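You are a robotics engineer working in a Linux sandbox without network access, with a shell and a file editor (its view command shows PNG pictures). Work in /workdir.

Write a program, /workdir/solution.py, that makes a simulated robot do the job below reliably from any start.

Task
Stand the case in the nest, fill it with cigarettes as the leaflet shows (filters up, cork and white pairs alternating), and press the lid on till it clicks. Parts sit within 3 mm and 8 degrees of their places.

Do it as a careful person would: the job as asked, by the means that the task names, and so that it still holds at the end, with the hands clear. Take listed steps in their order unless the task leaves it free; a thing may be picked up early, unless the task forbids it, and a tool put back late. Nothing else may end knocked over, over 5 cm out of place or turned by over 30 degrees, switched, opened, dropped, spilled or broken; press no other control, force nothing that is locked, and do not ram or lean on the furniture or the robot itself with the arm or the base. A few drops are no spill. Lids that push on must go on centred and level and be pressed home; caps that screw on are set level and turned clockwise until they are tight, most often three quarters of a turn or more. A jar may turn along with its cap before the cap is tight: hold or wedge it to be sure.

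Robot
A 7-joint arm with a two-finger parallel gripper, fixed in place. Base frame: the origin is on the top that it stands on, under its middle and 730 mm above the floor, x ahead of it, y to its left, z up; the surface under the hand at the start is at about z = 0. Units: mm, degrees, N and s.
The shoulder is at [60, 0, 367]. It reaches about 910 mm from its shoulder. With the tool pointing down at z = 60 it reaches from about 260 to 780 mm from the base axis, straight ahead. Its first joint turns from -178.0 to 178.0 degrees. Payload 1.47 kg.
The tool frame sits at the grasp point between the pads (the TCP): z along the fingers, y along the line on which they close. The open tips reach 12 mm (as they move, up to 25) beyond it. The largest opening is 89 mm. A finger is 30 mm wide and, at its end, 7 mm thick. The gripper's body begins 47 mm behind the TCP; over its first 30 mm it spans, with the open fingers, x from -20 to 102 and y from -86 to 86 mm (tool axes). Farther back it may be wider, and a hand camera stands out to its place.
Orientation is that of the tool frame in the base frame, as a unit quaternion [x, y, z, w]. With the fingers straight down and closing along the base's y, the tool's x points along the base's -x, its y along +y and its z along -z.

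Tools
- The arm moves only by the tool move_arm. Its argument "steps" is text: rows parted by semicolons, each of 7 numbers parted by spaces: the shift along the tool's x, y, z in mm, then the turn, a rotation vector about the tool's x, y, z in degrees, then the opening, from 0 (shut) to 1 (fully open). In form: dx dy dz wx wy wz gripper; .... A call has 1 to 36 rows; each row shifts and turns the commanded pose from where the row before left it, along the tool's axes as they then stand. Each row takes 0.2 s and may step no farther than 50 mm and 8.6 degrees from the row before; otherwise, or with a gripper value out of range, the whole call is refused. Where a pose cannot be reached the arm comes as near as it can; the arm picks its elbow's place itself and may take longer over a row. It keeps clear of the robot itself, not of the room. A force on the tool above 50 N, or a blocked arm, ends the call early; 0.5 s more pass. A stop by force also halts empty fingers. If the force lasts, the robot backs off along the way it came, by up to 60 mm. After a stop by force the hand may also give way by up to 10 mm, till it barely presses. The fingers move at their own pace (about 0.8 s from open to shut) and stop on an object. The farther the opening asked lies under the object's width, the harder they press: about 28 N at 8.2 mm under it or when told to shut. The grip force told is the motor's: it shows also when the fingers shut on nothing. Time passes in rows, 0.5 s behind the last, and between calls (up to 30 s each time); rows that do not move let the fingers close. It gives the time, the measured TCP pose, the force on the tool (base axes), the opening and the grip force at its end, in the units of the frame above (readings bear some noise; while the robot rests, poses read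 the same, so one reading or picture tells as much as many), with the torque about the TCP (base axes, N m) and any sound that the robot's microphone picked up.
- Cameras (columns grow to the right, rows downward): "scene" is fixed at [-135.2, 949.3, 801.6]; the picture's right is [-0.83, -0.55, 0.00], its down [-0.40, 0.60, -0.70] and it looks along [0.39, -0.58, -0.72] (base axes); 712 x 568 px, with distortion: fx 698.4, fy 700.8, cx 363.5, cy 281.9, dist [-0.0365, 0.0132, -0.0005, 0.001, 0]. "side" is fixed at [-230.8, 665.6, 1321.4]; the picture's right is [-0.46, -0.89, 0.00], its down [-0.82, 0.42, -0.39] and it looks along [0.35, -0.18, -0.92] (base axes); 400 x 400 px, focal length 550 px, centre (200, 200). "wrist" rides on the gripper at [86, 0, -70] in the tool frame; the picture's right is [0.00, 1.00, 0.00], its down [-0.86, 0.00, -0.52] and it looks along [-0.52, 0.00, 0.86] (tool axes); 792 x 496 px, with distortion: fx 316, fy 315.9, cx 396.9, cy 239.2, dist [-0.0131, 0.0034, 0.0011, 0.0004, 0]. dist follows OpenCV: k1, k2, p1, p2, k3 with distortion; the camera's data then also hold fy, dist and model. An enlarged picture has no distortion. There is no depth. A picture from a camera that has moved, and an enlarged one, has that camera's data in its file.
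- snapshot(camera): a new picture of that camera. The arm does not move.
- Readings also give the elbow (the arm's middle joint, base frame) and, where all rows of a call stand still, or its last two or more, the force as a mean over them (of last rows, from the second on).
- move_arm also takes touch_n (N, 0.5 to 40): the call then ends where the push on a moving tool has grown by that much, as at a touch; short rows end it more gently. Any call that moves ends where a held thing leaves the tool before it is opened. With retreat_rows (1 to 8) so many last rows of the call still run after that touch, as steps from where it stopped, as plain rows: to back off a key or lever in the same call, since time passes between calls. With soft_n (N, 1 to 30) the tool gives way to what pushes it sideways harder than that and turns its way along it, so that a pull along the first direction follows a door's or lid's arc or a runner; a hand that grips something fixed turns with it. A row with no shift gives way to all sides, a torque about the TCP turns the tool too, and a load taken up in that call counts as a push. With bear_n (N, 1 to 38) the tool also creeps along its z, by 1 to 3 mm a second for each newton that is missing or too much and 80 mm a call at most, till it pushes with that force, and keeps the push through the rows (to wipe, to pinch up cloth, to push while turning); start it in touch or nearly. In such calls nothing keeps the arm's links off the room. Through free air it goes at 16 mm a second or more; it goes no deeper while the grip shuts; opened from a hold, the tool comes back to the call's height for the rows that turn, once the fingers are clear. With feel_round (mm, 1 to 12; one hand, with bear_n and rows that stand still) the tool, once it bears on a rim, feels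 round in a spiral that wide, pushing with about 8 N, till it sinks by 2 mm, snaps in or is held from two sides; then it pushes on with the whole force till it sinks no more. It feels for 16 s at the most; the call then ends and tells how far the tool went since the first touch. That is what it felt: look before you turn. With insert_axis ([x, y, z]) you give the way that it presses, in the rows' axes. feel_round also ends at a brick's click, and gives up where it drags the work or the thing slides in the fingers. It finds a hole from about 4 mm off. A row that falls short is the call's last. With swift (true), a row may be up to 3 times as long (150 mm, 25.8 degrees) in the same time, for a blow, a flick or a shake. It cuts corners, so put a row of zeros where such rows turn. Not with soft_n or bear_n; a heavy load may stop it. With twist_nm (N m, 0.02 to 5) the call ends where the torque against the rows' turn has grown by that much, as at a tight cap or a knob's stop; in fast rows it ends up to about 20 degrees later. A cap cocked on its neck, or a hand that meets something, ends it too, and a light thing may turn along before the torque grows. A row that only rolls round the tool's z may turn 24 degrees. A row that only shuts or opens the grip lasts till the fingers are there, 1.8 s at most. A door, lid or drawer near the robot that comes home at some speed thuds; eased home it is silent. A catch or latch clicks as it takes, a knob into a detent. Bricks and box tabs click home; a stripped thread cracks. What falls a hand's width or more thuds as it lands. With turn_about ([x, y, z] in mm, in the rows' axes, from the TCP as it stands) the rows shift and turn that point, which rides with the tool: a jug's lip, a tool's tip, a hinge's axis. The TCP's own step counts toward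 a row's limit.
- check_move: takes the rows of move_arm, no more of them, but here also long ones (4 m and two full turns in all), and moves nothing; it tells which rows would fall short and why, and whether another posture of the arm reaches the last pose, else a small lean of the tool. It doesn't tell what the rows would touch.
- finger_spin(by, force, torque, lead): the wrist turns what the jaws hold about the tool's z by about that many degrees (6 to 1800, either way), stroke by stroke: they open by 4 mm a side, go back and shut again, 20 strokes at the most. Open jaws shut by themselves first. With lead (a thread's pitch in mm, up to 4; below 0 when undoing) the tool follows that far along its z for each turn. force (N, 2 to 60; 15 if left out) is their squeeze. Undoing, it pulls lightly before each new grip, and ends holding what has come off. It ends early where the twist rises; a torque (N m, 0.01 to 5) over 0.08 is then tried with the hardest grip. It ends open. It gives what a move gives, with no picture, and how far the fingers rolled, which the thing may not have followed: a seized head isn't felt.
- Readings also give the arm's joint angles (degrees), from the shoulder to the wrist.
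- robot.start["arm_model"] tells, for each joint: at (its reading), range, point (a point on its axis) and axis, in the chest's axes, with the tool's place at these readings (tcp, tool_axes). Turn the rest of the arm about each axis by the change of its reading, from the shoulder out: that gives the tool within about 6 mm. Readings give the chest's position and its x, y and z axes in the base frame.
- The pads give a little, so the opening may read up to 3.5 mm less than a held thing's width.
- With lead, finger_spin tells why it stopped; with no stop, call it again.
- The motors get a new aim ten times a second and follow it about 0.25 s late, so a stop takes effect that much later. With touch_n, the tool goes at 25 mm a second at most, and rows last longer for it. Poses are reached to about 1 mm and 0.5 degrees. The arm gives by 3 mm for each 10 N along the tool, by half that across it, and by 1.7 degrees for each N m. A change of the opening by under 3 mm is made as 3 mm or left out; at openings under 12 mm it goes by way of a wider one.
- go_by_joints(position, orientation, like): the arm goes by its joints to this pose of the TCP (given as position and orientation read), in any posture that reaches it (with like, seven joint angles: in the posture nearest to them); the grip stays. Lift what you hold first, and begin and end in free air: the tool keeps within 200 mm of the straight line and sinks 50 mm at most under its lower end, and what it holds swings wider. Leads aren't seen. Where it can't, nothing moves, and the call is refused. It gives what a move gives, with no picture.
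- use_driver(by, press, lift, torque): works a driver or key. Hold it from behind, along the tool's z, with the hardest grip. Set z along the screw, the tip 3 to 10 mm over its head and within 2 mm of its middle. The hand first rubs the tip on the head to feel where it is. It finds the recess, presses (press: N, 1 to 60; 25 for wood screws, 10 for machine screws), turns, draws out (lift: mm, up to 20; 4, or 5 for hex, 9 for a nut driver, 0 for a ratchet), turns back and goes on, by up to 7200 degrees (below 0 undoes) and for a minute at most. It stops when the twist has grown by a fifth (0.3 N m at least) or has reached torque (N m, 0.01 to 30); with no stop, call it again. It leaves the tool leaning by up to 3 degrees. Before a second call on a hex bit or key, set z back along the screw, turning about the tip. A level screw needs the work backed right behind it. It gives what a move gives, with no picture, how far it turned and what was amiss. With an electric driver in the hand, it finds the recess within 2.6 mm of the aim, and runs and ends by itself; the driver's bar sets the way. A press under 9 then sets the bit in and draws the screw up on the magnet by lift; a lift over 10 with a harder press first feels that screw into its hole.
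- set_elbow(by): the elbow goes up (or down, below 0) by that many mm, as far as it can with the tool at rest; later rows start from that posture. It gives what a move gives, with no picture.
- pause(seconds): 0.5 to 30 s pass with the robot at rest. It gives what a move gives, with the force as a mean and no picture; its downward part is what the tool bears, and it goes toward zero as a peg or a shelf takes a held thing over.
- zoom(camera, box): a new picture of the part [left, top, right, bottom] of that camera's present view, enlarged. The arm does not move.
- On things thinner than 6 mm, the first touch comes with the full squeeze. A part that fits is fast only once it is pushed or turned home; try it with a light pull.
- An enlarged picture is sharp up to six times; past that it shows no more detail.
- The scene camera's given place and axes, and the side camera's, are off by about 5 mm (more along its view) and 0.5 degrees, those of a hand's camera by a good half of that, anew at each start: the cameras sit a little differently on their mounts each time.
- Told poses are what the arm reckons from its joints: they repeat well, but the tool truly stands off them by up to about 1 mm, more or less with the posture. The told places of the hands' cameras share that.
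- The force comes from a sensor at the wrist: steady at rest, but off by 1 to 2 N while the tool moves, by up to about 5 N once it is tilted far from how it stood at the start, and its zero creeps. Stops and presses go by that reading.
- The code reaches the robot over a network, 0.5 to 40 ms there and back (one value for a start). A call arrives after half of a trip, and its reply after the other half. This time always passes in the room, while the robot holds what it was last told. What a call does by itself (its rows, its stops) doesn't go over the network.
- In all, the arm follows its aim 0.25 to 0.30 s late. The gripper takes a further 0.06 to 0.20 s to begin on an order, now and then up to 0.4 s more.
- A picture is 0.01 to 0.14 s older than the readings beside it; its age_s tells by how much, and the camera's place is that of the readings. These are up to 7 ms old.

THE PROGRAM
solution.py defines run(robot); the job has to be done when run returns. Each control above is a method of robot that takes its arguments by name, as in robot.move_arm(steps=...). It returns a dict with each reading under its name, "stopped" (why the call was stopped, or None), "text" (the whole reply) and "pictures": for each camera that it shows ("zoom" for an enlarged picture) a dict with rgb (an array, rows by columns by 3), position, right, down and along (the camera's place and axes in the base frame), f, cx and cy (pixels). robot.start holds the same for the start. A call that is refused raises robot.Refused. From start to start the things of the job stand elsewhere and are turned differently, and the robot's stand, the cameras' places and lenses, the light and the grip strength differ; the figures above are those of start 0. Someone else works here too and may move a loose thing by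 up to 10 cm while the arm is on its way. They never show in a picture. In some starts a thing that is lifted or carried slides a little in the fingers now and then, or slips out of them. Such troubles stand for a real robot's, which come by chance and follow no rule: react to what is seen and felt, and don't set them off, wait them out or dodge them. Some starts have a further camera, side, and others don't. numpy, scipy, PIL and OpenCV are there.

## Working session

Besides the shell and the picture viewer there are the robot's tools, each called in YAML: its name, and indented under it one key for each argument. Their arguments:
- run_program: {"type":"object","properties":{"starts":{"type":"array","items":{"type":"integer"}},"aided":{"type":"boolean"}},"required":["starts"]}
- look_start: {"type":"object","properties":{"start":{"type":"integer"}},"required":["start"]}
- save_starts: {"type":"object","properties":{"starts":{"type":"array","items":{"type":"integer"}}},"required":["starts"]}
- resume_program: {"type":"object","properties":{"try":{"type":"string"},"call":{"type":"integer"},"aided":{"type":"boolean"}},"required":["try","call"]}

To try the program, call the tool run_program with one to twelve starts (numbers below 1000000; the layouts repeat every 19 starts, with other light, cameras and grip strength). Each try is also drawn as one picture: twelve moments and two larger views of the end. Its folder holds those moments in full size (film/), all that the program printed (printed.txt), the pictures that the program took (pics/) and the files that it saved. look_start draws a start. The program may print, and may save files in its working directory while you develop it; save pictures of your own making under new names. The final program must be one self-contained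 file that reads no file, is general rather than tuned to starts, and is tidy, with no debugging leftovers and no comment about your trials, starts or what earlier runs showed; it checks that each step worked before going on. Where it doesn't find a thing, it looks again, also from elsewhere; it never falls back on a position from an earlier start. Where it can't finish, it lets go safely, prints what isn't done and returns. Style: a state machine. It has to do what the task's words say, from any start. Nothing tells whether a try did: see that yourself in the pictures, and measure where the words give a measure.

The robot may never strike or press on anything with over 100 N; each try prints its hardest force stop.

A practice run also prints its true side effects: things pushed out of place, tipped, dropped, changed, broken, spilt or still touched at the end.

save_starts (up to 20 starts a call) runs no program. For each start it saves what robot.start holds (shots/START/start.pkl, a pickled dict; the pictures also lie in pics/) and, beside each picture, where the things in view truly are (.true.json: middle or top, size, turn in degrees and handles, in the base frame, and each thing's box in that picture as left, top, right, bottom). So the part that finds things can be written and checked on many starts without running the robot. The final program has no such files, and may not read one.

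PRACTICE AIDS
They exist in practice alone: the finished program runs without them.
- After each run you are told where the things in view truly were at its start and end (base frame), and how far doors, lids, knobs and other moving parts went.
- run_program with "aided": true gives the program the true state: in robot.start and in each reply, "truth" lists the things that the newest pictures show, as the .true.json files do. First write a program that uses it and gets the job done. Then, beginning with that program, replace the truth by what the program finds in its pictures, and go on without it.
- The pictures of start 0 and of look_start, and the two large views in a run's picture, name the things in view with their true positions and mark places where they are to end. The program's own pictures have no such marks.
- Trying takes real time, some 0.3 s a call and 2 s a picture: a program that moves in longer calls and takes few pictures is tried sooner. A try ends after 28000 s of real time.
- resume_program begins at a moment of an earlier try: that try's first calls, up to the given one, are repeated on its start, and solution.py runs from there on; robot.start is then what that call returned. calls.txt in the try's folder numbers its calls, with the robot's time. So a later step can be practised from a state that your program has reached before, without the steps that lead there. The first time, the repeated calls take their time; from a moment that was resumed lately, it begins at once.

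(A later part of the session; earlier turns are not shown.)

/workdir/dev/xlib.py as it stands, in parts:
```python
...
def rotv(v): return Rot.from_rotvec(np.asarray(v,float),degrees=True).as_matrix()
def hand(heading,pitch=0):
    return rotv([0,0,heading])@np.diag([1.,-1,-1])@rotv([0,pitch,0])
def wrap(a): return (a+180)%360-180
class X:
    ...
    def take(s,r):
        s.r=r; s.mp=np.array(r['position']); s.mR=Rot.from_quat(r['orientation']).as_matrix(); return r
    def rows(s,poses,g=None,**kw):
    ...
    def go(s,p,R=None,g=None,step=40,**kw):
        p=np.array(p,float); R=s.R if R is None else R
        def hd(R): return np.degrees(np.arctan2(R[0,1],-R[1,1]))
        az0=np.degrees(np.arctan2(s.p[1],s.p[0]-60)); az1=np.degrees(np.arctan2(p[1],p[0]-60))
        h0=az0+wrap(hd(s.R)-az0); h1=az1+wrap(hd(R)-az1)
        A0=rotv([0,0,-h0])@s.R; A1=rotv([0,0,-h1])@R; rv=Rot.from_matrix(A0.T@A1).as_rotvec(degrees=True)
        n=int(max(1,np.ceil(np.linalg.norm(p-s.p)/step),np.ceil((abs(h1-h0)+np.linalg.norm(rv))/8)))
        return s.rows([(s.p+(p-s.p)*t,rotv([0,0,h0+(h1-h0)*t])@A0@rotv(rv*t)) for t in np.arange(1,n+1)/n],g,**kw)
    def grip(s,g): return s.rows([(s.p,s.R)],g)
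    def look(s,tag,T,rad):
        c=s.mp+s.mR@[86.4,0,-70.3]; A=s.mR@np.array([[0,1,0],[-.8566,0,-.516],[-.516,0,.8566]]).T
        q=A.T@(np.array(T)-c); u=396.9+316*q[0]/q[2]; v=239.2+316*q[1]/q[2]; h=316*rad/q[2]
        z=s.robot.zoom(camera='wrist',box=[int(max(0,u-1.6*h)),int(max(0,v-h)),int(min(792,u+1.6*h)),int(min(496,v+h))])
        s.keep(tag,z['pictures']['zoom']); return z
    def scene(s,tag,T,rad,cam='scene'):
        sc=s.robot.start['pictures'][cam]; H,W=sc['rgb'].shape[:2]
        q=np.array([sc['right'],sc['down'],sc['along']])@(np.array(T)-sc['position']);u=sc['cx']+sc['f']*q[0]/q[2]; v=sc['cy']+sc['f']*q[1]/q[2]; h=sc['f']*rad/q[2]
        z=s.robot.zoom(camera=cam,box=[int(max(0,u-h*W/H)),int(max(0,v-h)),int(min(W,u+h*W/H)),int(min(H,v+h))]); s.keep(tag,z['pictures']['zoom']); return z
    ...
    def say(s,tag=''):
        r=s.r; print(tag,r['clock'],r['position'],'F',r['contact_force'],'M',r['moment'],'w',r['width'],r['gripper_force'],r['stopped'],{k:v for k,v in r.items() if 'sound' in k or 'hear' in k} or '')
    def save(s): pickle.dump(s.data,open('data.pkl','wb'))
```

run_program:
  starts: [0]
  aided: true

```text
start 0: the program ran to its end; ended at 127 s after 92 calls; force stops 0; side effects: none; picture: runs/004_start0/film.png
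truly, at the start (base frame, mm): packing nest middle [264.0, 480.0, 18.0], turned -153.0 degrees; cigarette case middle [237.0, 216.0, 47.0], turned -38.0 degrees; cork-tipped cigarette middle [225.0, 730.0, 61.0], turned 90.0 degrees; cork-tipped cigarette middle [225.0, 675.0, 61.0], turned 90.0 degrees; cork-tipped cigarette middle [225.0, 620.0, 61.0], turned 90.0 degrees; cork-tipped cigarette middle [305.0, 730.0, 61.0], turned 90.0 degrees; cork-tipped cigarette middle [305.0, 675.0, 61.0], turned 90.0 degrees; cork-tipped cigarette middle [305.0, 620.0, 61.0], turned 90.0 degrees; white-tipped cigarette middle [305.0, 275.0, 61.0], turned 90.0 degrees; white-tipped cigarette middle [305.0, 225.0, 61.0], turned 90.0 degrees; white-tipped cigarette middle [305.0, 175.0, 61.0], turned 90.0 degrees; white-tipped cigarette middle [305.0, 125.0, 61.0], turned 90.0 degrees; case lid middle [380.0, 94.0, 18.0], turned -85.0 degrees
truly, at the end (base frame, mm): packing nest middle [264.0, 480.0, 18.0], turned -153.0 degrees; cigarette case middle [237.0, 216.0, 47.0], turned -38.0 degrees; cork-tipped cigarette middle [225.0, 730.0, 61.0], turned 90.0 degrees; cork-tipped cigarette middle [225.0, 675.0, 61.0], turned 90.0 degrees; cork-tipped cigarette middle [225.0, 620.0, 61.0], turned 90.0 degrees; cork-tipped cigarette middle [305.0, 730.0, 61.0], turned 90.0 degrees; cork-tipped cigarette middle [305.0, 675.0, 61.0], turned 90.0 degrees; cork-tipped cigarette middle [305.0, 620.0, 61.0], turned 90.0 degrees; white-tipped cigarette middle [305.0, 275.0, 61.0], turned 90.0 degrees; white-tipped cigarette middle [305.0, 225.0, 61.0], turned 90.0 degrees; white-tipped cigarette middle [305.0, 175.0, 61.0], turned 90.0 degrees; white-tipped cigarette middle [305.0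, 125.0, 61.0], turned 90.0 degrees; case lid middle [380.0, 94.0, 18.0], turned -85.0 degrees; white tip stand middle [265.0, 200.0, 23.0], turned -90.0 degrees; cork tip stand middle [265.0, 675.0, 23.0], turned -90.0 degrees; case leaflet middle [534.0, 347.0, 133.0], turned -88.0 degrees
nest 27 [0.4 0.4 0.1] [85.4, 33.7, -19.6, 113.9, 18.6, 35.6, 26.6]
nest 117 [0.5 0.4 0.1] [69.3, 31.6, -1.5, 114.8, 0.9, 33.5, -49.4]
nest -33 [-0.3  0.1 -0.3] [95.7, 35.2, -30.5, 115.5, 29.4, 36.9, 78.3]
nest -63 [ 0.5  0.3 -0.2] [102.1, 37.0, -37.0, 116.0, 35.6, 38.5, 104.7]
nest 72 [-0.2  0.7  0. ] [78.3, 32.7, -11.4, 113.7, 10.9, 34.6, -12.3]
nest 190 [0.  0.3 0.3] [55.5, 30.7, 12.5, 117.5, -12.0, 33.0, -113.7]
case -38 [0.9 0.5 1.4] [29.7, -15.8, 21.8, 166.5, 12.2, 28.9, 77.9]
case 52 [0.3 0.  1.1] [42.8, -13.2, 8.9, 165.1, 4.4, 28.0, -4.3]
case 7 [0.8 0.2 1. ] [35.5, -14.0, 15.5, 165.6, 8.2, 28.1, 36.1]
case 142 [0.2 0.5 1. ] [58.9, -15.4, -7.1, 167.2, -4.3, 28.0, -86.1]
case -80 [ 0.4 -0.3  0.8] [23.2, -18.7, 30.7, 168.0, 19.7, 29.4, 115.2]
case -110 [ 0.5 -0.2  0.9] [18.8, -20.4, 37.2, 168.1, 24.7, 30.7, 142.7]
lid 5 [ 0.7 -0.1  2. ] [21.0, -3.1, -5.2, 154.5, -0.3, 28.8, 10.9]
lid 50 [ 0.5 -0.1  1.9] [23.1, -3.4, -5.9, 154.8, -0.8, 28.8, -32.2]
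lid -40 [0.8 0.2 1.5] [16.9, -3.8, -2.0, 155.4, 0.1, 28.4, 54.5]
lid -85 [0.8 0.3 1.8] [13.7, -5.2, 1.0, 157.0, 0.5, 28.1, 99.2]
lid 120 [ 0.9 -0.5  1.6] [27.2, -5.3, -9.5, 157.0, -2.1, 28.3, -100.5]
lid -130 [ 0.5 -0.1  2. ] [5.4, -6.4, 10.4, 158.1, 2.4, 28.3, 143.8]
```

```bash
cd /workdir/dev; ls ../runs/004_start0; cat > mont.py <<'E'
import sys,pickle,cv2,numpy as np
def mont(ims,cols,w,out='/tmp/m.jpg',labels=None):
    h=int(w*max(i.shape[0]/i.shape[1] for i in ims)); h=min(h,int(w*0.8)); o=[]
    for k,i in enumerate(ims):
        s=min(w/i.shape[1],h/i.shape[0]); r=cv2.resize(i,None,fx=s,fy=s,interpolation=cv2.INTER_AREA if s<1 else cv2.INTER_CUBIC)
        c=np.zeros((h,w,3),np.uint8); c[:r.shape[0],:r.shape[1]]=r[:h,:w]
        if labels: cv2.putText(c,str(labels[k]),(3,16),0,.55,(255,255,0),2)
        o.append(c)
    while len(o)%cols: o.append(o[0]*0)
    cv2.imwrite(out,np.vstack([np.hstack(o[i:i+cols]) for i in range(0,len(o),cols)])[:,:,::-1],[1,90])
if __name__=='__main__':
    d=pickle.load(open(sys.argv[1],'rb')); idx=eval(sys.argv[2]) if sys.argv[2]!='all' else range(len(d))
    mont([d[i]['pic']['rgb'] for i in idx],int(sys.argv[3]),int(sys.argv[4]),labels=[f"{i} {d[i]['tag']}" for i in idx])
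E
python3 mont.py ../runs/004_start0/data.pkl "[0,1,7,9,12,16,19,22,23]" 3 600
```

```text
calls.txt
data.pkl
film
film.png
pics
printed.txt
solution.py
```

View /tmp/m.jpg

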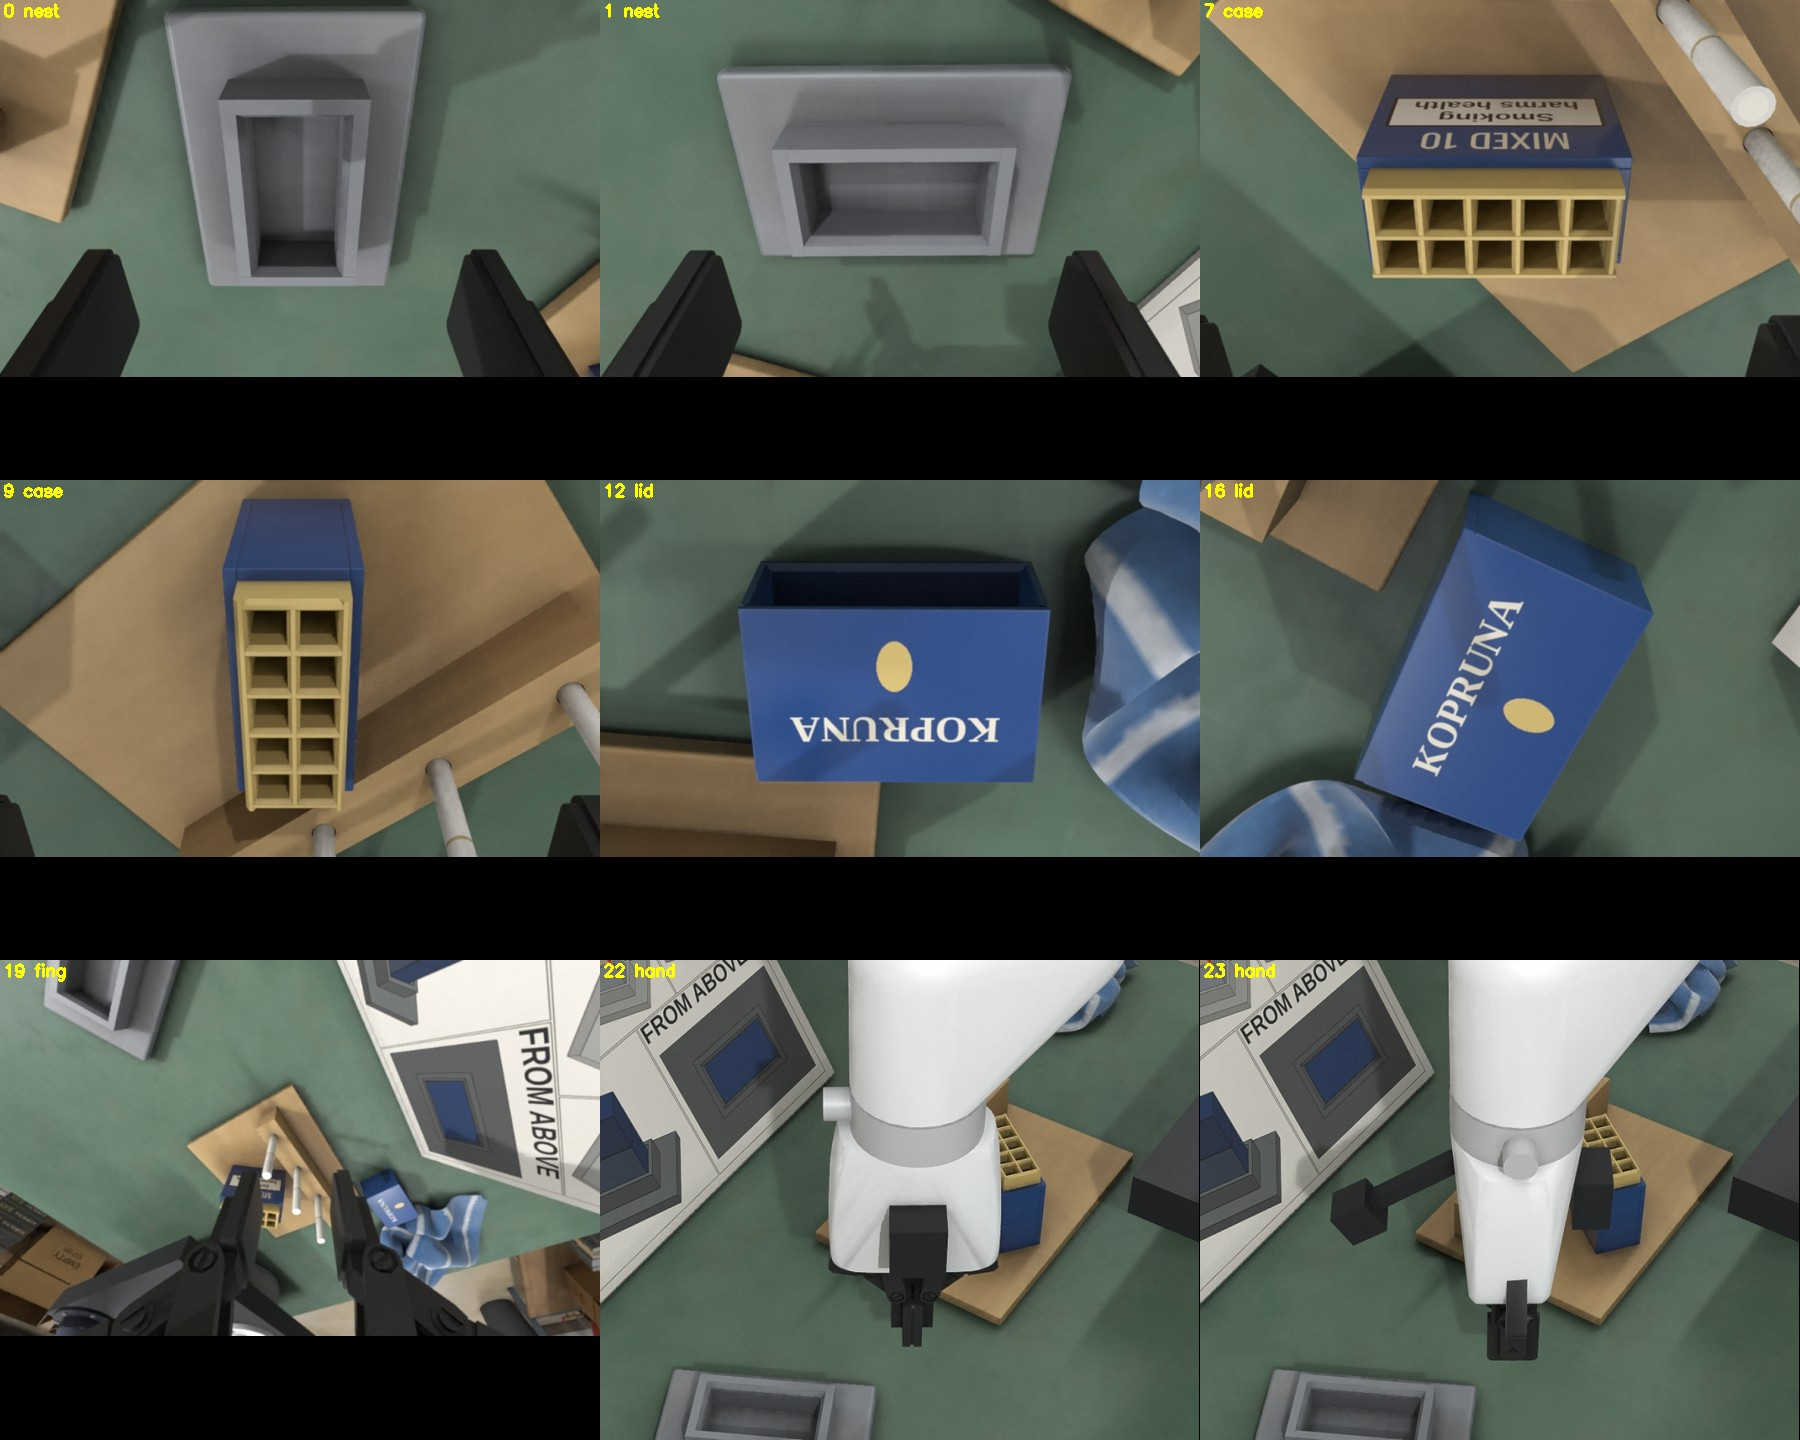

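```bash
cd /workdir/dev; cat > rect.py <<'E'
import pickle,cv2,numpy as np
from xlib import rotv
def proj(pic,P):
    q=(P-pic['position'])@np.array([pic['right'],pic['down'],pic['along']]).T
    return q[...,:2]/q[...,2:]*pic['f']+[pic['cx'],pic['cy']]
def rect(pic,o,ex,ey,hx,hy,k,tick=5):
    xs=np.arange(-hx*k,hx*k+1)/k; ys=np.arange(-hy*k,hy*k+1)/k
    P=np.array(o)+xs[None,:,None]*ex+ys[:,None,None]*ey
    uv=proj(pic,P).astype(np.float32)
    im=cv2.remap(pic['rgb'],uv[...,0],uv[...,1],cv2.INTER_CUBIC)
    im=(255*(im/255.)**.7).astype(np.uint8)
    for v in range(-hx,hx+1):
        cv2.line(im,((v+hx)*k,0),((v+hx)*k,14 if v%tick==0 else 6),(255,255,0))
        if v%10==0: cv2.putText(im,str(v),((v+hx)*k-8,28),0,.4,(255,255,0))
    for v in range(-hy,hy+1):
        cv2.line(im,(0,(v+hy)*k),(14 if v%tick==0 else 6,(v+hy)*k),(255,255,0))
        if v%10==0: cv2.putText(im,str(v),(16,(v+hy)*k+4),0,.4,(255,255,0))
    return im
if __name__=='__main__':
    d=pickle.load(open('../runs/004_start0/data.pkl','rb'))
    R=rotv([0,0,-38]); a=[rect(d[i]['pic'],[237,216,83],R[:,0],R[:,1],40,22,10) for i in (7,9)]
    R=rotv([0,0,27]); b=[rect(d[i]['pic'],[264,480,36],R[:,0],R[:,1],50,32,8) for i in (1,0)]
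    cv2.imwrite('/tmp/m.jpg',np.vstack([np.hstack(a),np.hstack(b)])[:,:,::-1],[1,92])
E
python3 rect.py
```

```text
(no output)
```

View /tmp/m.jpg

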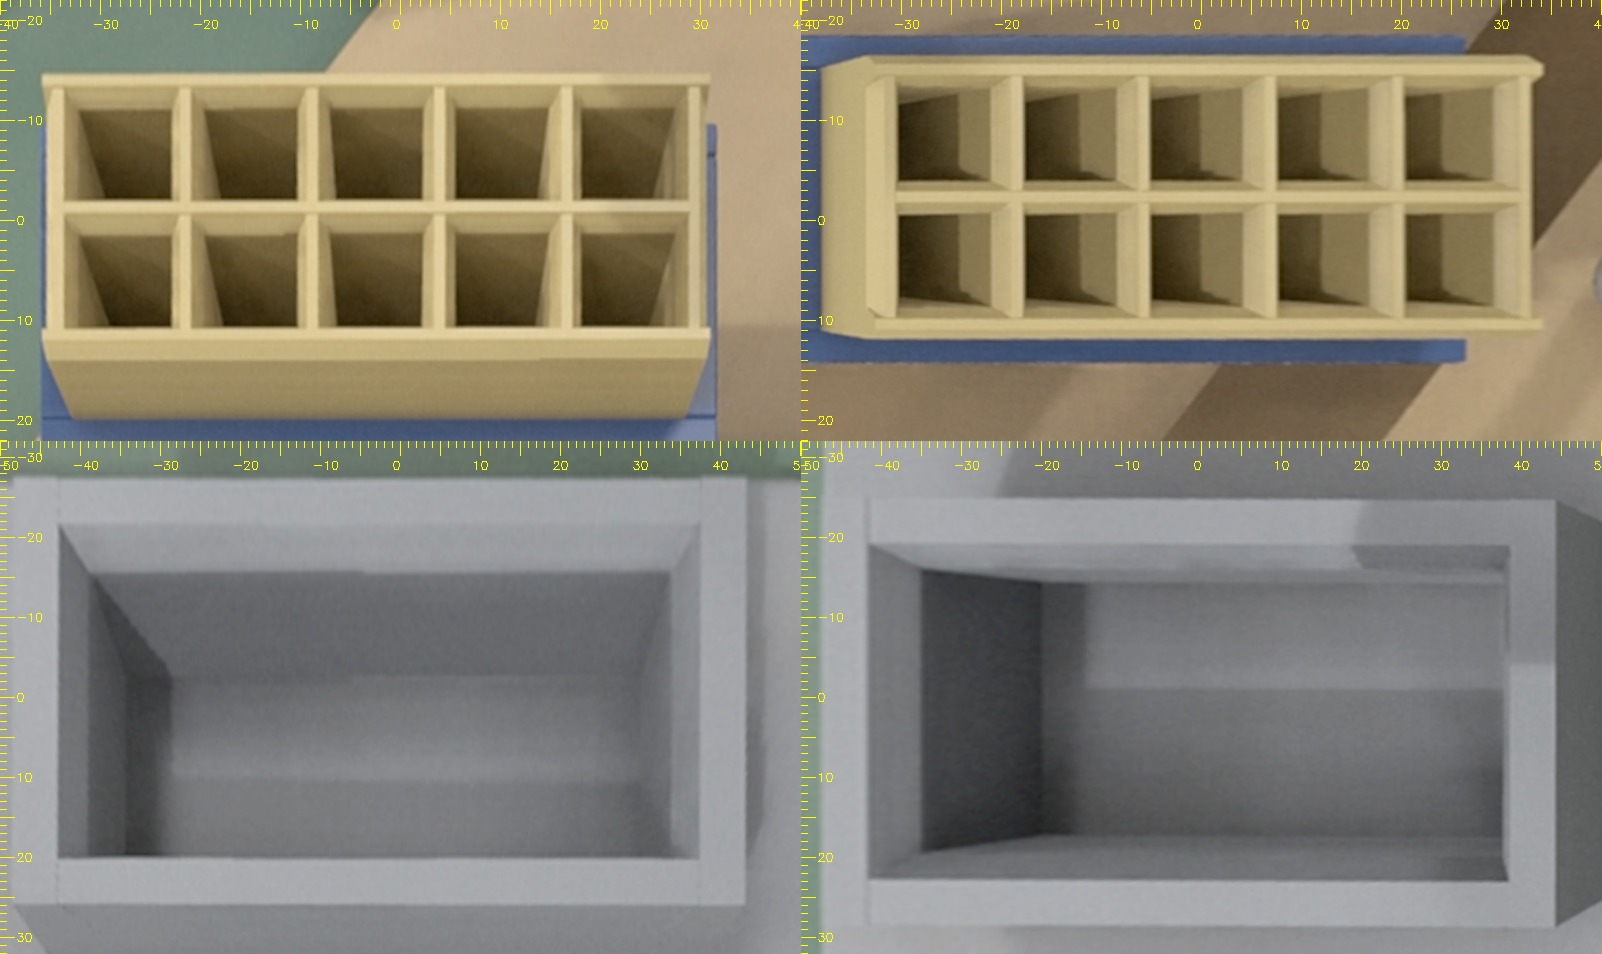

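```bash
cd /workdir/dev; cat > e2.py <<'E'
def run(robot):
    x=X(robot)
    try: job(x,robot)
    finally: x.save()
def job(x,robot):
    G=lambda w:w/88.9
    def settle(p,R):
        x.go(p,R)
        for i in range(2):
            x.take(robot.pause(seconds=.5))
            e=np.array(p)-x.mp; dR=R@x.mR.T
            x.rows([(x.p+e,dR@x.R)])
        print('   settle',np.round(np.array(p)-x.mp,1),np.round(Rot.from_matrix(R@x.mR.T).as_rotvec(degrees=True),2))
    x.go([237,216,200],hand(142),G(55)); settle([237,216,130],hand(142))
    x.go([237,216,72],step=15,touch_n=5); x.say('down')
    x.grip(G(28)); x.say('grip')
    x.go([237,216,190]); x.say('up'); x.look('case_held',x.mp+[0,0,-20],55)
    x.go([264,480,190],hand(27)); settle([264,480,110],hand(27)); x.look('case_hover',x.mp+[0,0,-45],75)
    x.go([264,480,60],step=5,touch_n=6); x.say('in'); print(x.r['text'])
    x.grip(G(55)); x.go(x.p+[0,0,80]); x.look('case_in',[264,480,60],60)
    x.go(x.p,hand(117)); x.look('case_in',[264,480,60],60)
    ex,ey=rotv([0,0,27])[:,0],rotv([0,0,27])[:,1]
    cig=[(225,730),(225,675),(225,620),(305,730),(305,675),(305,620),(305,275),(305,225),(305,175),(305,125)]
    cells=[(-2,-1),(-2,1),(0,-1),(0,1),(2,-1),(2,1),(-1,-1),(-1,1),(1,-1),(1,1)]
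    for k,(c,(i,j)) in enumerate(zip(cig,cells)):
        R=hand(0 if k<6 else 0)
        x.go([*x.p[:2],200]); x.go([*c,200],R,G(24)); settle([*c,150],R)
        if k in(0,3,6,8): x.look('cig',[*c,80],45)
        x.go([*c,117],step=15); x.grip(G(5)); x.say('grip')
        x.go([*c,240]); x.say('lift')
        t=np.array([264,480,0])+ex*i*12.7+ey*j*6.35
        x.go(t+[0,0,240],hand(117)); settle(t+[0,0,222],hand(117)); x.look('cig_hover',x.mp+[0,0,-85],45)
        x.go(t+[0,0,140],step=5,touch_n=4); x.say('insert')
        x.grip(G(18)); x.go(x.p+[0,0,40]); x.say('rel')
        if k in(1,5,9): x.look('filled',[264,480,90],45)
    x.go(x.p,hand(27)); x.look('filled',[264,480,90],45)
    # lid
    u=rotv([0,0,-85+90])[:,0]; u=-u
    c=np.array([380,94,17.5])
    R=hand(185,-50)
    print(R[:,2],u)
    g=c+u*8+[0,0,5]
    x.go([*x.p[:2],220]); x.go([380,94,220],hand(60),1); x.go([380,94,220],hand(5,0))
    x.scene('pre',[380,94,100],150)
E
cat xlib.py e2.py > ../solution.py
```

```text
(no output)
```

run_program:
  starts: [0]
  aided: true

```text
start 0: the program crashed; ended at 36 s after 28 calls; force stops 0; side effects: none; picture: runs/005_start0/film.png
truly, at the start (base frame, mm): packing nest middle [264.0, 480.0, 18.0], turned -153.0 degrees; cigarette case middle [237.0, 216.0, 47.0], turned -38.0 degrees; cork-tipped cigarette middle [225.0, 730.0, 61.0], turned 90.0 degrees; cork-tipped cigarette middle [225.0, 675.0, 61.0], turned 90.0 degrees; cork-tipped cigarette middle [225.0, 620.0, 61.0], turned 90.0 degrees; cork-tipped cigarette middle [305.0, 730.0, 61.0], turned 90.0 degrees; cork-tipped cigarette middle [305.0, 675.0, 61.0], turned 90.0 degrees; cork-tipped cigarette middle [305.0, 620.0, 61.0], turned 90.0 degrees; white-tipped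 cigarette middle [305.0, 275.0, 61.0], turned 90.0 degrees; white-tipped cigarette middle [305.0, 225.0, 61.0], turned 90.0 degrees; white-tipped cigarette middle [305.0, 175.0, 61.0], turned 90.0 degrees; white-tipped cigarette middle [305.0, 125.0, 61.0], turned 90.0 degrees; case lid middle [380.0, 94.0, 18.0], turned -85.0 degrees
truly, at the end (base frame, mm): packing nest middle [264.0, 480.0, 18.0], turned -153.0 degrees; cigarette case middle [264.0, 480.0, 50.0], turned -153.0 degrees; cork-tipped cigarette middle [225.0, 730.0, 61.0], turned 90.0 degrees; cork-tipped cigarette middle [225.0, 675.0, 61.0], turned 90.0 degrees; cork-tipped cigarette middle [225.0, 620.0, 61.0], turned 90.0 degrees; cork-tipped cigarette middle [305.0, 730.0, 61.0], turned 90.0 degrees; cork-tipped cigarette middle [305.0, 675.0, 61.0], turned 90.0 degrees; cork-tipped cigarette middle [305.0, 620.0, 61.0], turned 90.0 degrees; white-tipped cigarette middle [305.0, 275.0, 61.0], turned 90.0 degrees; white-tipped cigarette middle [305.0, 225.0, 61.0], turned 90.0 degrees; white-tipped cigarette middle [305.0, 175.0, 61.0], turned 90.0 degrees; white-tipped cigarette middle [305.0, 125.0, 61.0], turned 90.0 degrees; case lid middle [380.0, 94.0, 18.0], turned -85.0 degrees; cork tip stand middle [265.0, 675.0, 23.0], turned -90.0 degrees; muslin middle [263.0, 890.0, 22.0], its own corners [[270.0, 926.0, 1.0], [364.0, 922.0, 20.0], [199.0, 890.0, 42.0], [129.0, 906.0, 5.0]], 20% lying open
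   settle [-0.5  0.3 -0.1] [-0.11  0.04  0.07]
down 10.7 [237.0, 216.5, 71.6] F [-0.3, -0.1, 0.2] M [0.01, -0.03, 0.0] w 54.7 0.0 None 
grip 12.4 [237.1, 216.4, 71.7] F [0.0, 0.1, 0.2] M [-0.02, -0.01, 0.0] w 34.3 16.3 None 
up 13.6 [237.0, 215.4, 189.2] F [-0.1, 0.3, -0.3] M [-0.02, -0.02, -0.01] w 34.3 16.2 None 
   settle [ 0.  -0.2  0.2] [-0.2  -0.16  0.4 ]
  RESET [ 0.3  0.7 14.2] [ 0.3  0.2 -0.3] stopped in row 10: the force on the tool changed by as much as was asked; the commanded pose now lies on the row's line, as far along as the tool got
in 24.1 [264.3, 480.7, 74.2] F [-0.7, -0.5, 0.7] M [0.0, 0.0, 0.01] w 34.3 16.5 stopped in row 10: the force on the tool changed by as much as was asked; the commanded pose now lies on the row's line, as far along as the tool got 
clock: 24.1
position: [264.3, 480.7, 74.2]
orientation: [0.973, 0.23, -0.001, -0.003]
contact_force: [-0.7, -0.5, 0.7]
moment: [0.0, 0.0, 0.01]
width: 34.3
gripper_force: 16.5
joint angles: [79.0, 35.0, -11.9, 115.7, 13.8, 30.4, 30.7]
elbow: [111.0, 204.1, 577.9]
joints allow a turn about the tool's z of: [170.0, -250.0]
chest position: [0.0, 0.0, 367.1]
chest axes: [[1.0, 0.0, 0.0], [0.0, 1.0, 0.0], [0.0, 0.0, 1.0]]
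stopped in row 10: the force on the tool changed by as much as was asked; the commanded pose now lies on the row's line, as far along as the tool got
  RESET [  4.5 -31.3  -1.3] [-0.2 -0.1 14.6] None
  RESET [  3.3 -30.7  46.9] [-0.2 -0.1 14.1] None
Traceback (most recent call last):
  File "solution.py", line 52, in run
    try: job(x,robot)
         ~~~^^^^^^^^^
  File "solution.py", line 76, in job
    x.go([*x.p[:2],200]); x.go([*c,200],R,G(24)); settle([*c,150],R)
                                                  ~~~~~~^^^^^^^^^^^^
  File "solution.py", line 61, in settle
    x.rows([(x.p+e,dR@x.R)])
    ~~~~~~^^^^^^^^^^^^^^^^^^
  File "solution.py", line 18, in rows
    r=s.take(s.robot.move_arm(steps=';'.join(out[i:i+36]),**kw))
             ~~~~~~~~~~~~~~~~^^^^^^^^^^^^^^^^^^^^^^^^^^^^^^^^^^
Refused: row 1 steps farther than a row can; nothing moved
```

```bash
cd /workdir/dev; cat > e2.py <<'E'
def run(robot):
    x=X(robot); x.g=55/88.9
    try: job(x,robot)
    finally: x.save()
def job(x,robot):
    G=lambda w:w/88.9
    def settle(p,R):
        x.go(p,R)
        for i in range(2):
            x.take(robot.pause(seconds=.5))
            e=np.array(p)-x.mp; dR=R@x.mR.T
            x.rows([(x.p+e,dR@x.R)])
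        print('   settle',np.round(np.array(p)-x.mp,1),np.round(Rot.from_matrix(R@x.mR.T).as_rotvec(degrees=True),2))
    x.go([264,480,160],hand(117)); x.look('case_in',[264,480,60],60)
    ex,ey=rotv([0,0,27])[:,0],rotv([0,0,27])[:,1]
    cig=[(225,730),(225,675),(225,620),(305,730),(305,675),(305,620),(305,275),(305,225),(305,175),(305,125)]
    cells=[(-2,-1),(-2,1),(0,-1),(0,1),(2,-1),(2,1),(-1,-1),(-1,1),(1,-1),(1,1)]
    for k,(c,(i,j)) in enumerate(zip(cig,cells)):
        ph=20 if k<6 else 0
        ph=-ph
        R=hand(72 if k<6 else 0,ph); off=-R[:,2]*24.4
        x.go([*x.p[:2],200]); x.go(off+[*c,200],R,G(24)); settle(off+[*c,125],R)
        if k in(0,3,6,8): x.look('cig',[*c,80],45)
        x.go(off+[*c,94],step=15); x.grip(G(5)); x.say('grip')
        x.go(off+[*c,200]); x.say('lift')
        t=np.array([264,480,0])+ex*i*12.7+ey*j*6.35
        R=hand(117,ph); off=-R[:,2]*24.4
        x.go(off+t+[0,0,220],R); settle(off+t+[0,0,206],R); x.look('cig_hover',t+[0,0,130],55)
        x.go(off+t+[0,0,125],step=5,touch_n=4); x.say('insert')
        x.grip(G(18)); x.go(x.p+[0,0,40]); x.say('rel')
        if k in(1,5,9): x.look('filled',[264,480,90],45)
    x.go([264,480,170],hand(27)); x.look('filled',[264,480,90],45)
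E
python3 - <<'E'
import sys; sys.path.insert(0,'/workdir/dev')
from xlib import *
print(hand(0,20).round(2))
E
cat ../runs/005_start0/calls.txt | sed -n 14,24p
```

```text
[[ 0.94  0.    0.34]
 [ 0.   -1.    0.  ]
 [ 0.34  0.   -0.94]]
14 19.9 s move_arm
15 20.9 s pause
16 21.6 s move_arm
17 21.6 s zoom
18 24.1 s move_arm
19 25.3 s move_arm
20 26.2 s move_arm
21 26.3 s zoom
22 29.2 s move_arm
23 29.2 s zoom
24 30.2 s move_arm
```

```bash
cd /workdir/dev; sed -i '/ph=-ph/d' e2.py; cat xlib.py e2.py > ../solution.py
```

```text
(no output)
```

resume_program:
  try: "005_start0"
  call: 21
  aided: true

```text
start 0: the program ran to its end; ended at 274 s after 211 calls; force stops 0; side effects: none; picture: runs/006_start0/film.png
truly, at the start (base frame, mm): packing nest middle [264.0, 480.0, 18.0], turned -153.0 degrees; cigarette case middle [237.0, 216.0, 47.0], turned -38.0 degrees; cork-tipped cigarette middle [225.0, 730.0, 61.0], turned 90.0 degrees; cork-tipped cigarette middle [225.0, 675.0, 61.0], turned 90.0 degrees; cork-tipped cigarette middle [225.0, 620.0, 61.0], turned 90.0 degrees; cork-tipped cigarette middle [305.0, 730.0, 61.0], turned 90.0 degrees; cork-tipped cigarette middle [305.0, 675.0, 61.0], turned 90.0 degrees; cork-tipped cigarette middle [305.0, 620.0, 61.0], turned 90.0 degrees; white-tipped cigarette middle [305.0, 275.0, 61.0], turned 90.0 degrees; white-tipped cigarette middle [305.0, 225.0, 61.0], turned 90.0 degrees; white-tipped cigarette middle [305.0, 175.0, 61.0], turned 90.0 degrees; white-tipped cigarette middle [305.0, 125.0, 61.0], turned 90.0 degrees; case lid middle [380.0, 94.0, 18.0], turned -85.0 degrees
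truly, at the end (base frame, mm): packing nest middle [264.0, 480.0, 18.0], turned -153.0 degrees; cigarette case middle [264.0, 480.0, 50.0], turned -153.0 degrees; cork-tipped cigarette middle [244.0, 463.0, 68.0], turned 133.0 degrees; cork-tipped cigarette middle [238.0, 474.0, 68.0], turned 128.0 degrees; cork-tipped cigarette middle [267.0, 475.0, 68.0], turned 130.0 degrees; cork-tipped cigarette middle [262.0, 486.0, 68.0], turned 128.0 degrees; cork-tipped cigarette middle [289.0, 485.0, 68.0], turned 130.0 degrees; cork-tipped cigarette middle [283.0, 496.0, 68.0], turned 127.0 degrees; white-tipped cigarette middle [255.0, 468.0, 68.0], turned -151.0 degrees; white-tipped cigarette middle [251.0, 480.0, 68.0], turned -151.0 degrees; white-tipped cigarette middle [277.0, 480.0, 68.0], turned -149.0 degrees; white-tipped cigarette middle [272.0, 491.0, 68.0], turned -150.0 degrees; case lid middle [380.0, 94.0, 18.0], turned -85.0 degrees; cork tip stand middle [265.0, 674.0, 23.0], turned -90.0 degrees; case leaflet middle [534.0, 347.0, 133.0], turned -88.0 degrees; white tip stand middle [265.0, 200.0, 23.0], turned -90.0 degrees
9, -0.03] w 7.9 21.5 None 
lift 155.1 [301.5, 610.8, 222.9] F [-0.2, 0.2, -0.7] M [0.01, -0.04, -0.01] w 7.7 20.6 None 
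   settle [-0.4  0.4  0.1] [-0.07 -0.41  0.45]
insert 165.2 [286.9, 490.1, 147.4] F [0.1, 0.5, 0.3] M [-0.09, -0.01, 0.04] w 7.7 21.1 None 
rel 167.2 [286.4, 489.8, 188.1] F [0.1, 0.6, 0.2] M [-0.1, 0.02, 0.03] w 17.5 0.0 None 
   settle [ 0.4 -0.6 -0.4] [-0.34  0.34  0.46]
grip 179.1 [303.7, 275.2, 118.1] F [0.1, -0.2, 0.0] M [0.04, 0.01, 0.01] w 7.9 21.4 None 
lift 180.2 [304.2, 274.7, 224.2] F [0.4, -0.1, 0.0] M [0.03, 0.06, 0.02] w 7.9 21.0 None 
   settle [-0.1  0.3 -0.5] [ 0.08 -0.32 -0.07]
insert 192.0 [254.6, 469.4, 148.7] F [0.1, -0.2, 0.2] M [0.02, 0.0, 0.01] w 7.9 21.1 None 
rel 193.9 [254.5, 469.1, 189.4] F [0.2, -0.1, 0.1] M [0.03, 0.04, 0.0] w 17.5 0.0 None 
   settle [-0.1 -0.7 -0.1] [0.   0.11 0.23]
grip 205.2 [304.1, 225.5, 118.2] F [0.0, -0.1, 0.1] M [0.02, 0.0, 0.01] w 7.9 21.5 None 
lift 206.4 [304.4, 225.2, 224.2] F [0.2, 0.2, 0.1] M [-0.02, 0.02, 0.01] w 7.9 21.1 None 
   settle [-0.4 -0.5 -0.5] [-0.04  0.16 -0.23]
insert 218.3 [247.8, 480.5, 148.9] F [0.4, -0.5, 0.1] M [0.02, 0.03, 0.02] w 7.9 21.6 None 
rel 220.2 [248.3, 480.2, 188.4] F [0.2, 0.0, 0.1] M [-0.01, 0.04, 0.0] w 17.5 0.0 None 
   settle [-0.1 -0.5  0.3] [-0.34  0.23 -0.23]
grip 231.4 [303.7, 176.1, 118.2] F [-0.1, 0.0, 0.1] M [0.02, -0.01, 0.02] w 7.9 21.3 None 
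lift 232.5 [303.4, 175.8, 223.6] F [0.2, -0.5, 0.1] M [0.08, 0.02, 0.01] w 7.9 21.8 None 
   settle [ 0.1 -0.7 -0.4] [-0.08 -0.35  0.03]
  RESET [-0.6  1.9 43.6] [0.1 0.4 0. ] stopped in row 10: the force on the tool changed by as much as was asked; the commanded pose now lies on the row's line, as far along as the tool got
insert 242.8 [277.6, 482.0, 193.0] F [-0.1, -0.5, 1.3] M [0.05, 0.06, 0.01] w 7.9 21.9 stopped in row 10: the force on the tool changed by as much as was asked; the commanded pose now lies on the row's line, as far along as the tool got 
rel 244.6 [277.7, 481.2, 232.8] F [0.2, -0.1, 0.2] M [0.02, 0.02, 0.0] w 17.5 0.2 None 
   settle [ 0.1 -0.2  0.6] [ 0.23 -0.11  0.34]
grip 255.8 [305.1, 124.4, 118.9] F [0.4, 0.8, 0.0] M [0.1, 0.02, 0.01] w 7.9 20.0 None 
lift 257.0 [304.5, 123.8, 224.5] F [-0.3, -0.4, -0.4] M [0.07, -0.06, -0.01] w 7.9 20.5 None 
   settle [ 0.  -0.5  0.1] [-0.1   0.06  0.09]
insert 268.8 [272.0, 490.4, 148.9] F [0.2, -0.2, 0.1] M [0.04, 0.03, 0.01] w 7.9 20.4 None 
rel 270.7 [272.1, 491.1, 189.0] F [-0.2, -0.8, 0.4] M [0.13, -0.04, 0.01] w 17.5 0.0 None
```

```bash
cd /workdir/dev; python3 mont.py ../runs/006_start0/data.pkl "[1,2,13,17,18,19]" 3 600; cp /tmp/m.jpg /tmp/m1.jpg; cat > e3.py <<'E'
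def run(robot):
    x=X(robot); x.g=18/88.9
    try: job(x,robot)
    finally: x.save()
def job(x,robot):
    G=lambda w:w/88.9
    def settle(p,R):
        x.go(p,R)
        for i in range(2):
            x.take(robot.pause(seconds=.5))
            e=np.array(p)-x.mp; dR=R@x.mR.T
            x.rows([(x.p+e,dR@x.R)])
    u=-rotv([0,0,5])[:,0]
    c=np.array([380,94,17.5])
    R=hand(5,55)
    tip=c+u*2+[0,0,0]
    p=tip-R[:,2]*17
    x.go([*x.p[:2],220]); x.go([330,94,220],hand(5,0),1); x.go(p-R[:,2]*90,R); x.say('pre'); print(x.r['joint angles'])
    x.look('lid_pre',c,55)
    x.go(p,step=10,touch_n=5); x.say('at'); x.scene('at',c+[0,0,50],150)
    x.grip(G(66)); x.say('grip'); x.go(x.p+[0,0,100]); x.look('lid_held',x.mp+x.mR[:,2]*15,55)
    R2=hand(90,-35); t=np.array([170,380,26.])
    x.go([*x.p[:2],200]); x.go([170,380,200],R2); x.go(t-R2[:,2]*17+[0,0,20]); print(x.r['joint angles'])
    x.go(x.p-[0,0,30],step=5,touch_n=4); x.say('down'); x.scene('down',t+[0,0,50],150)
    x.grip(1); x.go(x.p-R2[:,2]*60); x.go([170,380,130],hand(90)); r=x.look('lid_up',t,50)
    L=[t for t in r['truth']['things'] if t['name']=='case lid'] if isinstance(r['truth'],dict) else [t for t in r['truth'] if t['name']=='case lid']
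    print(L); L=L[0]
    h=wrap(L['yaw']); h=h if abs(wrap(h-60))<90 else h+180
    x.go([*L['centre'][:2],130],hand(h),G(55)); x.look('lid_up',t,50)
    settle([*L['centre'][:2],90],hand(h)); x.go([*L['centre'][:2],50],step=10); x.grip(G(29)); x.say('grip')
    x.go(x.p+[0,0,150]); x.go([264,480,200],hand(27)); settle([264,480,175],hand(27)); x.look('lid_hover',[264,480,125],60)
    x.scene('hover',[264,480,110],70)
    x.go([264,480,118],step=4,touch_n=4); x.say('on'); x.look('lid_on',[264,480,100],60)
    for k in range(8):
        x.go(x.p-[0,0,1.5],step=1.5); x.say('press'); 
        if 'click' in x.r['text']: print(x.r['text'][-300:]); print(list(x.r))
        if x.r['contact_force'][2]>33: break
    x.go(x.p+[0,0,3])
    x.grip(G(55)); x.go(x.p+[0,0,70]); x.look('done',[264,480,80],60); x.scene('done',[264,480,70],70)
E
cat xlib.py e3.py > ../solution.py
```

```text
Traceback (most recent call last):
  File "/workdir/dev/mont.py", line 13, in <module>
    mont([d[i]['pic']['rgb'] for i in idx],int(sys.argv[3]),int(sys.argv[4]),labels=[f"{i} {d[i]['tag']}" for i in idx])
          ~^^^
IndexError: list index out of range
```

View /tmp/m1.jpg

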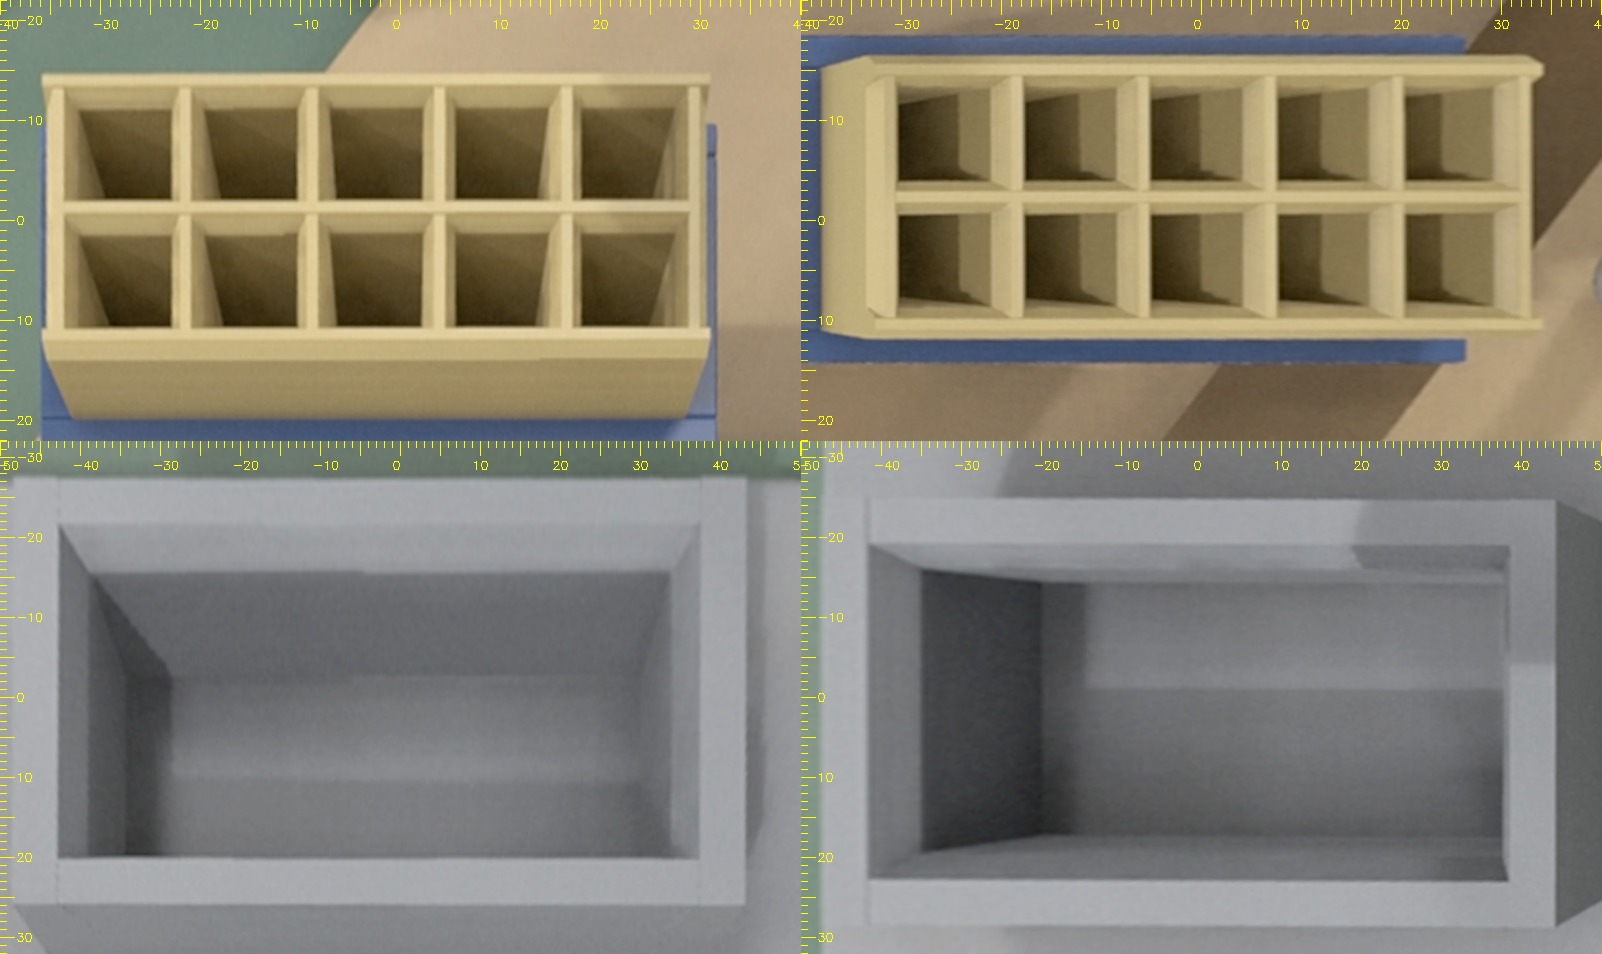

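resume_program:
  try: "006_start0"
  call: 210
  aided: true

```text
start 0: the program crashed; ended at 255 s after 5 calls; force stops 0; side effects: wj white3 is still touched; picture: runs/007_start0/film.png
truly, at the start (base frame, mm): packing nest middle [264.0, 480.0, 18.0], turned -153.0 degrees; cigarette case middle [237.0, 216.0, 47.0], turned -38.0 degrees; cork-tipped cigarette middle [225.0, 730.0, 61.0], turned 90.0 degrees; cork-tipped cigarette middle [225.0, 675.0, 61.0], turned 90.0 degrees; cork-tipped cigarette middle [225.0, 620.0, 61.0], turned 90.0 degrees; cork-tipped cigarette middle [305.0, 730.0, 61.0], turned 90.0 degrees; cork-tipped cigarette middle [305.0, 675.0, 61.0], turned 90.0 degrees; cork-tipped cigarette middle [305.0, 620.0, 61.0], turned 90.0 degrees; white-tipped cigarette middle [305.0, 275.0, 61.0], turned 90.0 degrees; white-tipped cigarette middle [305.0, 225.0, 61.0], turned 90.0 degrees; white-tipped cigarette middle [305.0, 175.0, 61.0], turned 90.0 degrees; white-tipped cigarette middle [305.0, 125.0, 61.0], turned 90.0 degrees; case lid middle [380.0, 94.0, 18.0], turned -85.0 degrees
truly, at the end (base frame, mm): packing nest middle [264.0, 480.0, 18.0], turned -153.0 degrees; cigarette case middle [263.0, 480.0, 50.0], turned -153.0 degrees; cork-tipped cigarette middle [244.0, 463.0, 68.0], turned 134.0 degrees; cork-tipped cigarette middle [238.0, 474.0, 68.0], turned 128.0 degrees; cork-tipped cigarette middle [266.0, 475.0, 68.0], turned 131.0 degrees; cork-tipped cigarette middle [261.0, 486.0, 68.0], turned 128.0 degrees; cork-tipped cigarette middle [288.0, 485.0, 68.0], turned 130.0 degrees; cork-tipped cigarette middle [282.0, 497.0, 68.0], turned 127.0 degrees; white-tipped cigarette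 middle [255.0, 468.0, 68.0], turned -151.0 degrees; white-tipped cigarette middle [250.0, 480.0, 68.0], turned -151.0 degrees; white-tipped cigarette middle [276.0, 480.0, 68.0], turned -148.0 degrees; white-tipped cigarette middle [307.0, 125.0, 61.0], turned 90.0 degrees; case lid middle [380.0, 94.0, 18.0], turned -85.0 degrees; white tip stand middle [265.0, 201.0, 23.0], turned -90.0 degrees; filter flannel middle [375.0, -53.0, 20.0], its own corners [[363.0, -58.0, 1.0], [298.0, -140.0, 10.0], [328.0, -141.0, 41.0], [498.0, 9.0, 1.0]], 26% lying open; case leaflet middle [534.0, 347.0, 133.0], turned -88.0 degrees
  RESET [10.6  2.4 37.9] [-1.5 14.9  0.3] None
pre 252.0 [301.3, 88.6, 116.8] F [-0.7, -0.7, -1.1] M [0.1, -0.18, 0.08] w 88.8 0.1 None 
[71.9, -23.6, -64.2, 180.0, -147.1, 36.5, 141.7]
  RESET [-30.5  -1.1  43.9] [ 0.3 -0.1  0.1] stopped in row 7: the force on the tool changed by as much as was asked; the commanded pose now lies on the row's line, as far along as the tool got
at 255.2 [333.6, 91.5, 71.2] F [-2.0, 0.3, 0.7] M [0.12, -0.2, 0.07] w 88.8 0.2 stopped in row 7: the force on the tool changed by as much as was asked; the commanded pose now lies on the row's line, as far along as the tool got 
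Traceback (most recent call last):
  File "solution.py", line 52, in run
    try: job(x,robot)
         ~~~^^^^^^^^^
  File "solution.py", line 69, in job
    x.go(p,step=10,touch_n=5); x.say('at'); x.scene('at',c+[0,0,50],150)
                                            ~~~~~~~^^^^^^^^^^^^^^^^^^^^^
  File "solution.py", line 40, in scene
    sc=s.robot.start['pictures'][cam]; H,W=sc['rgb'].shape[:2]
       ~~~~~~~~~~~~~~~~~~~~~~~~~^^^^^
KeyError: 'scene'
```

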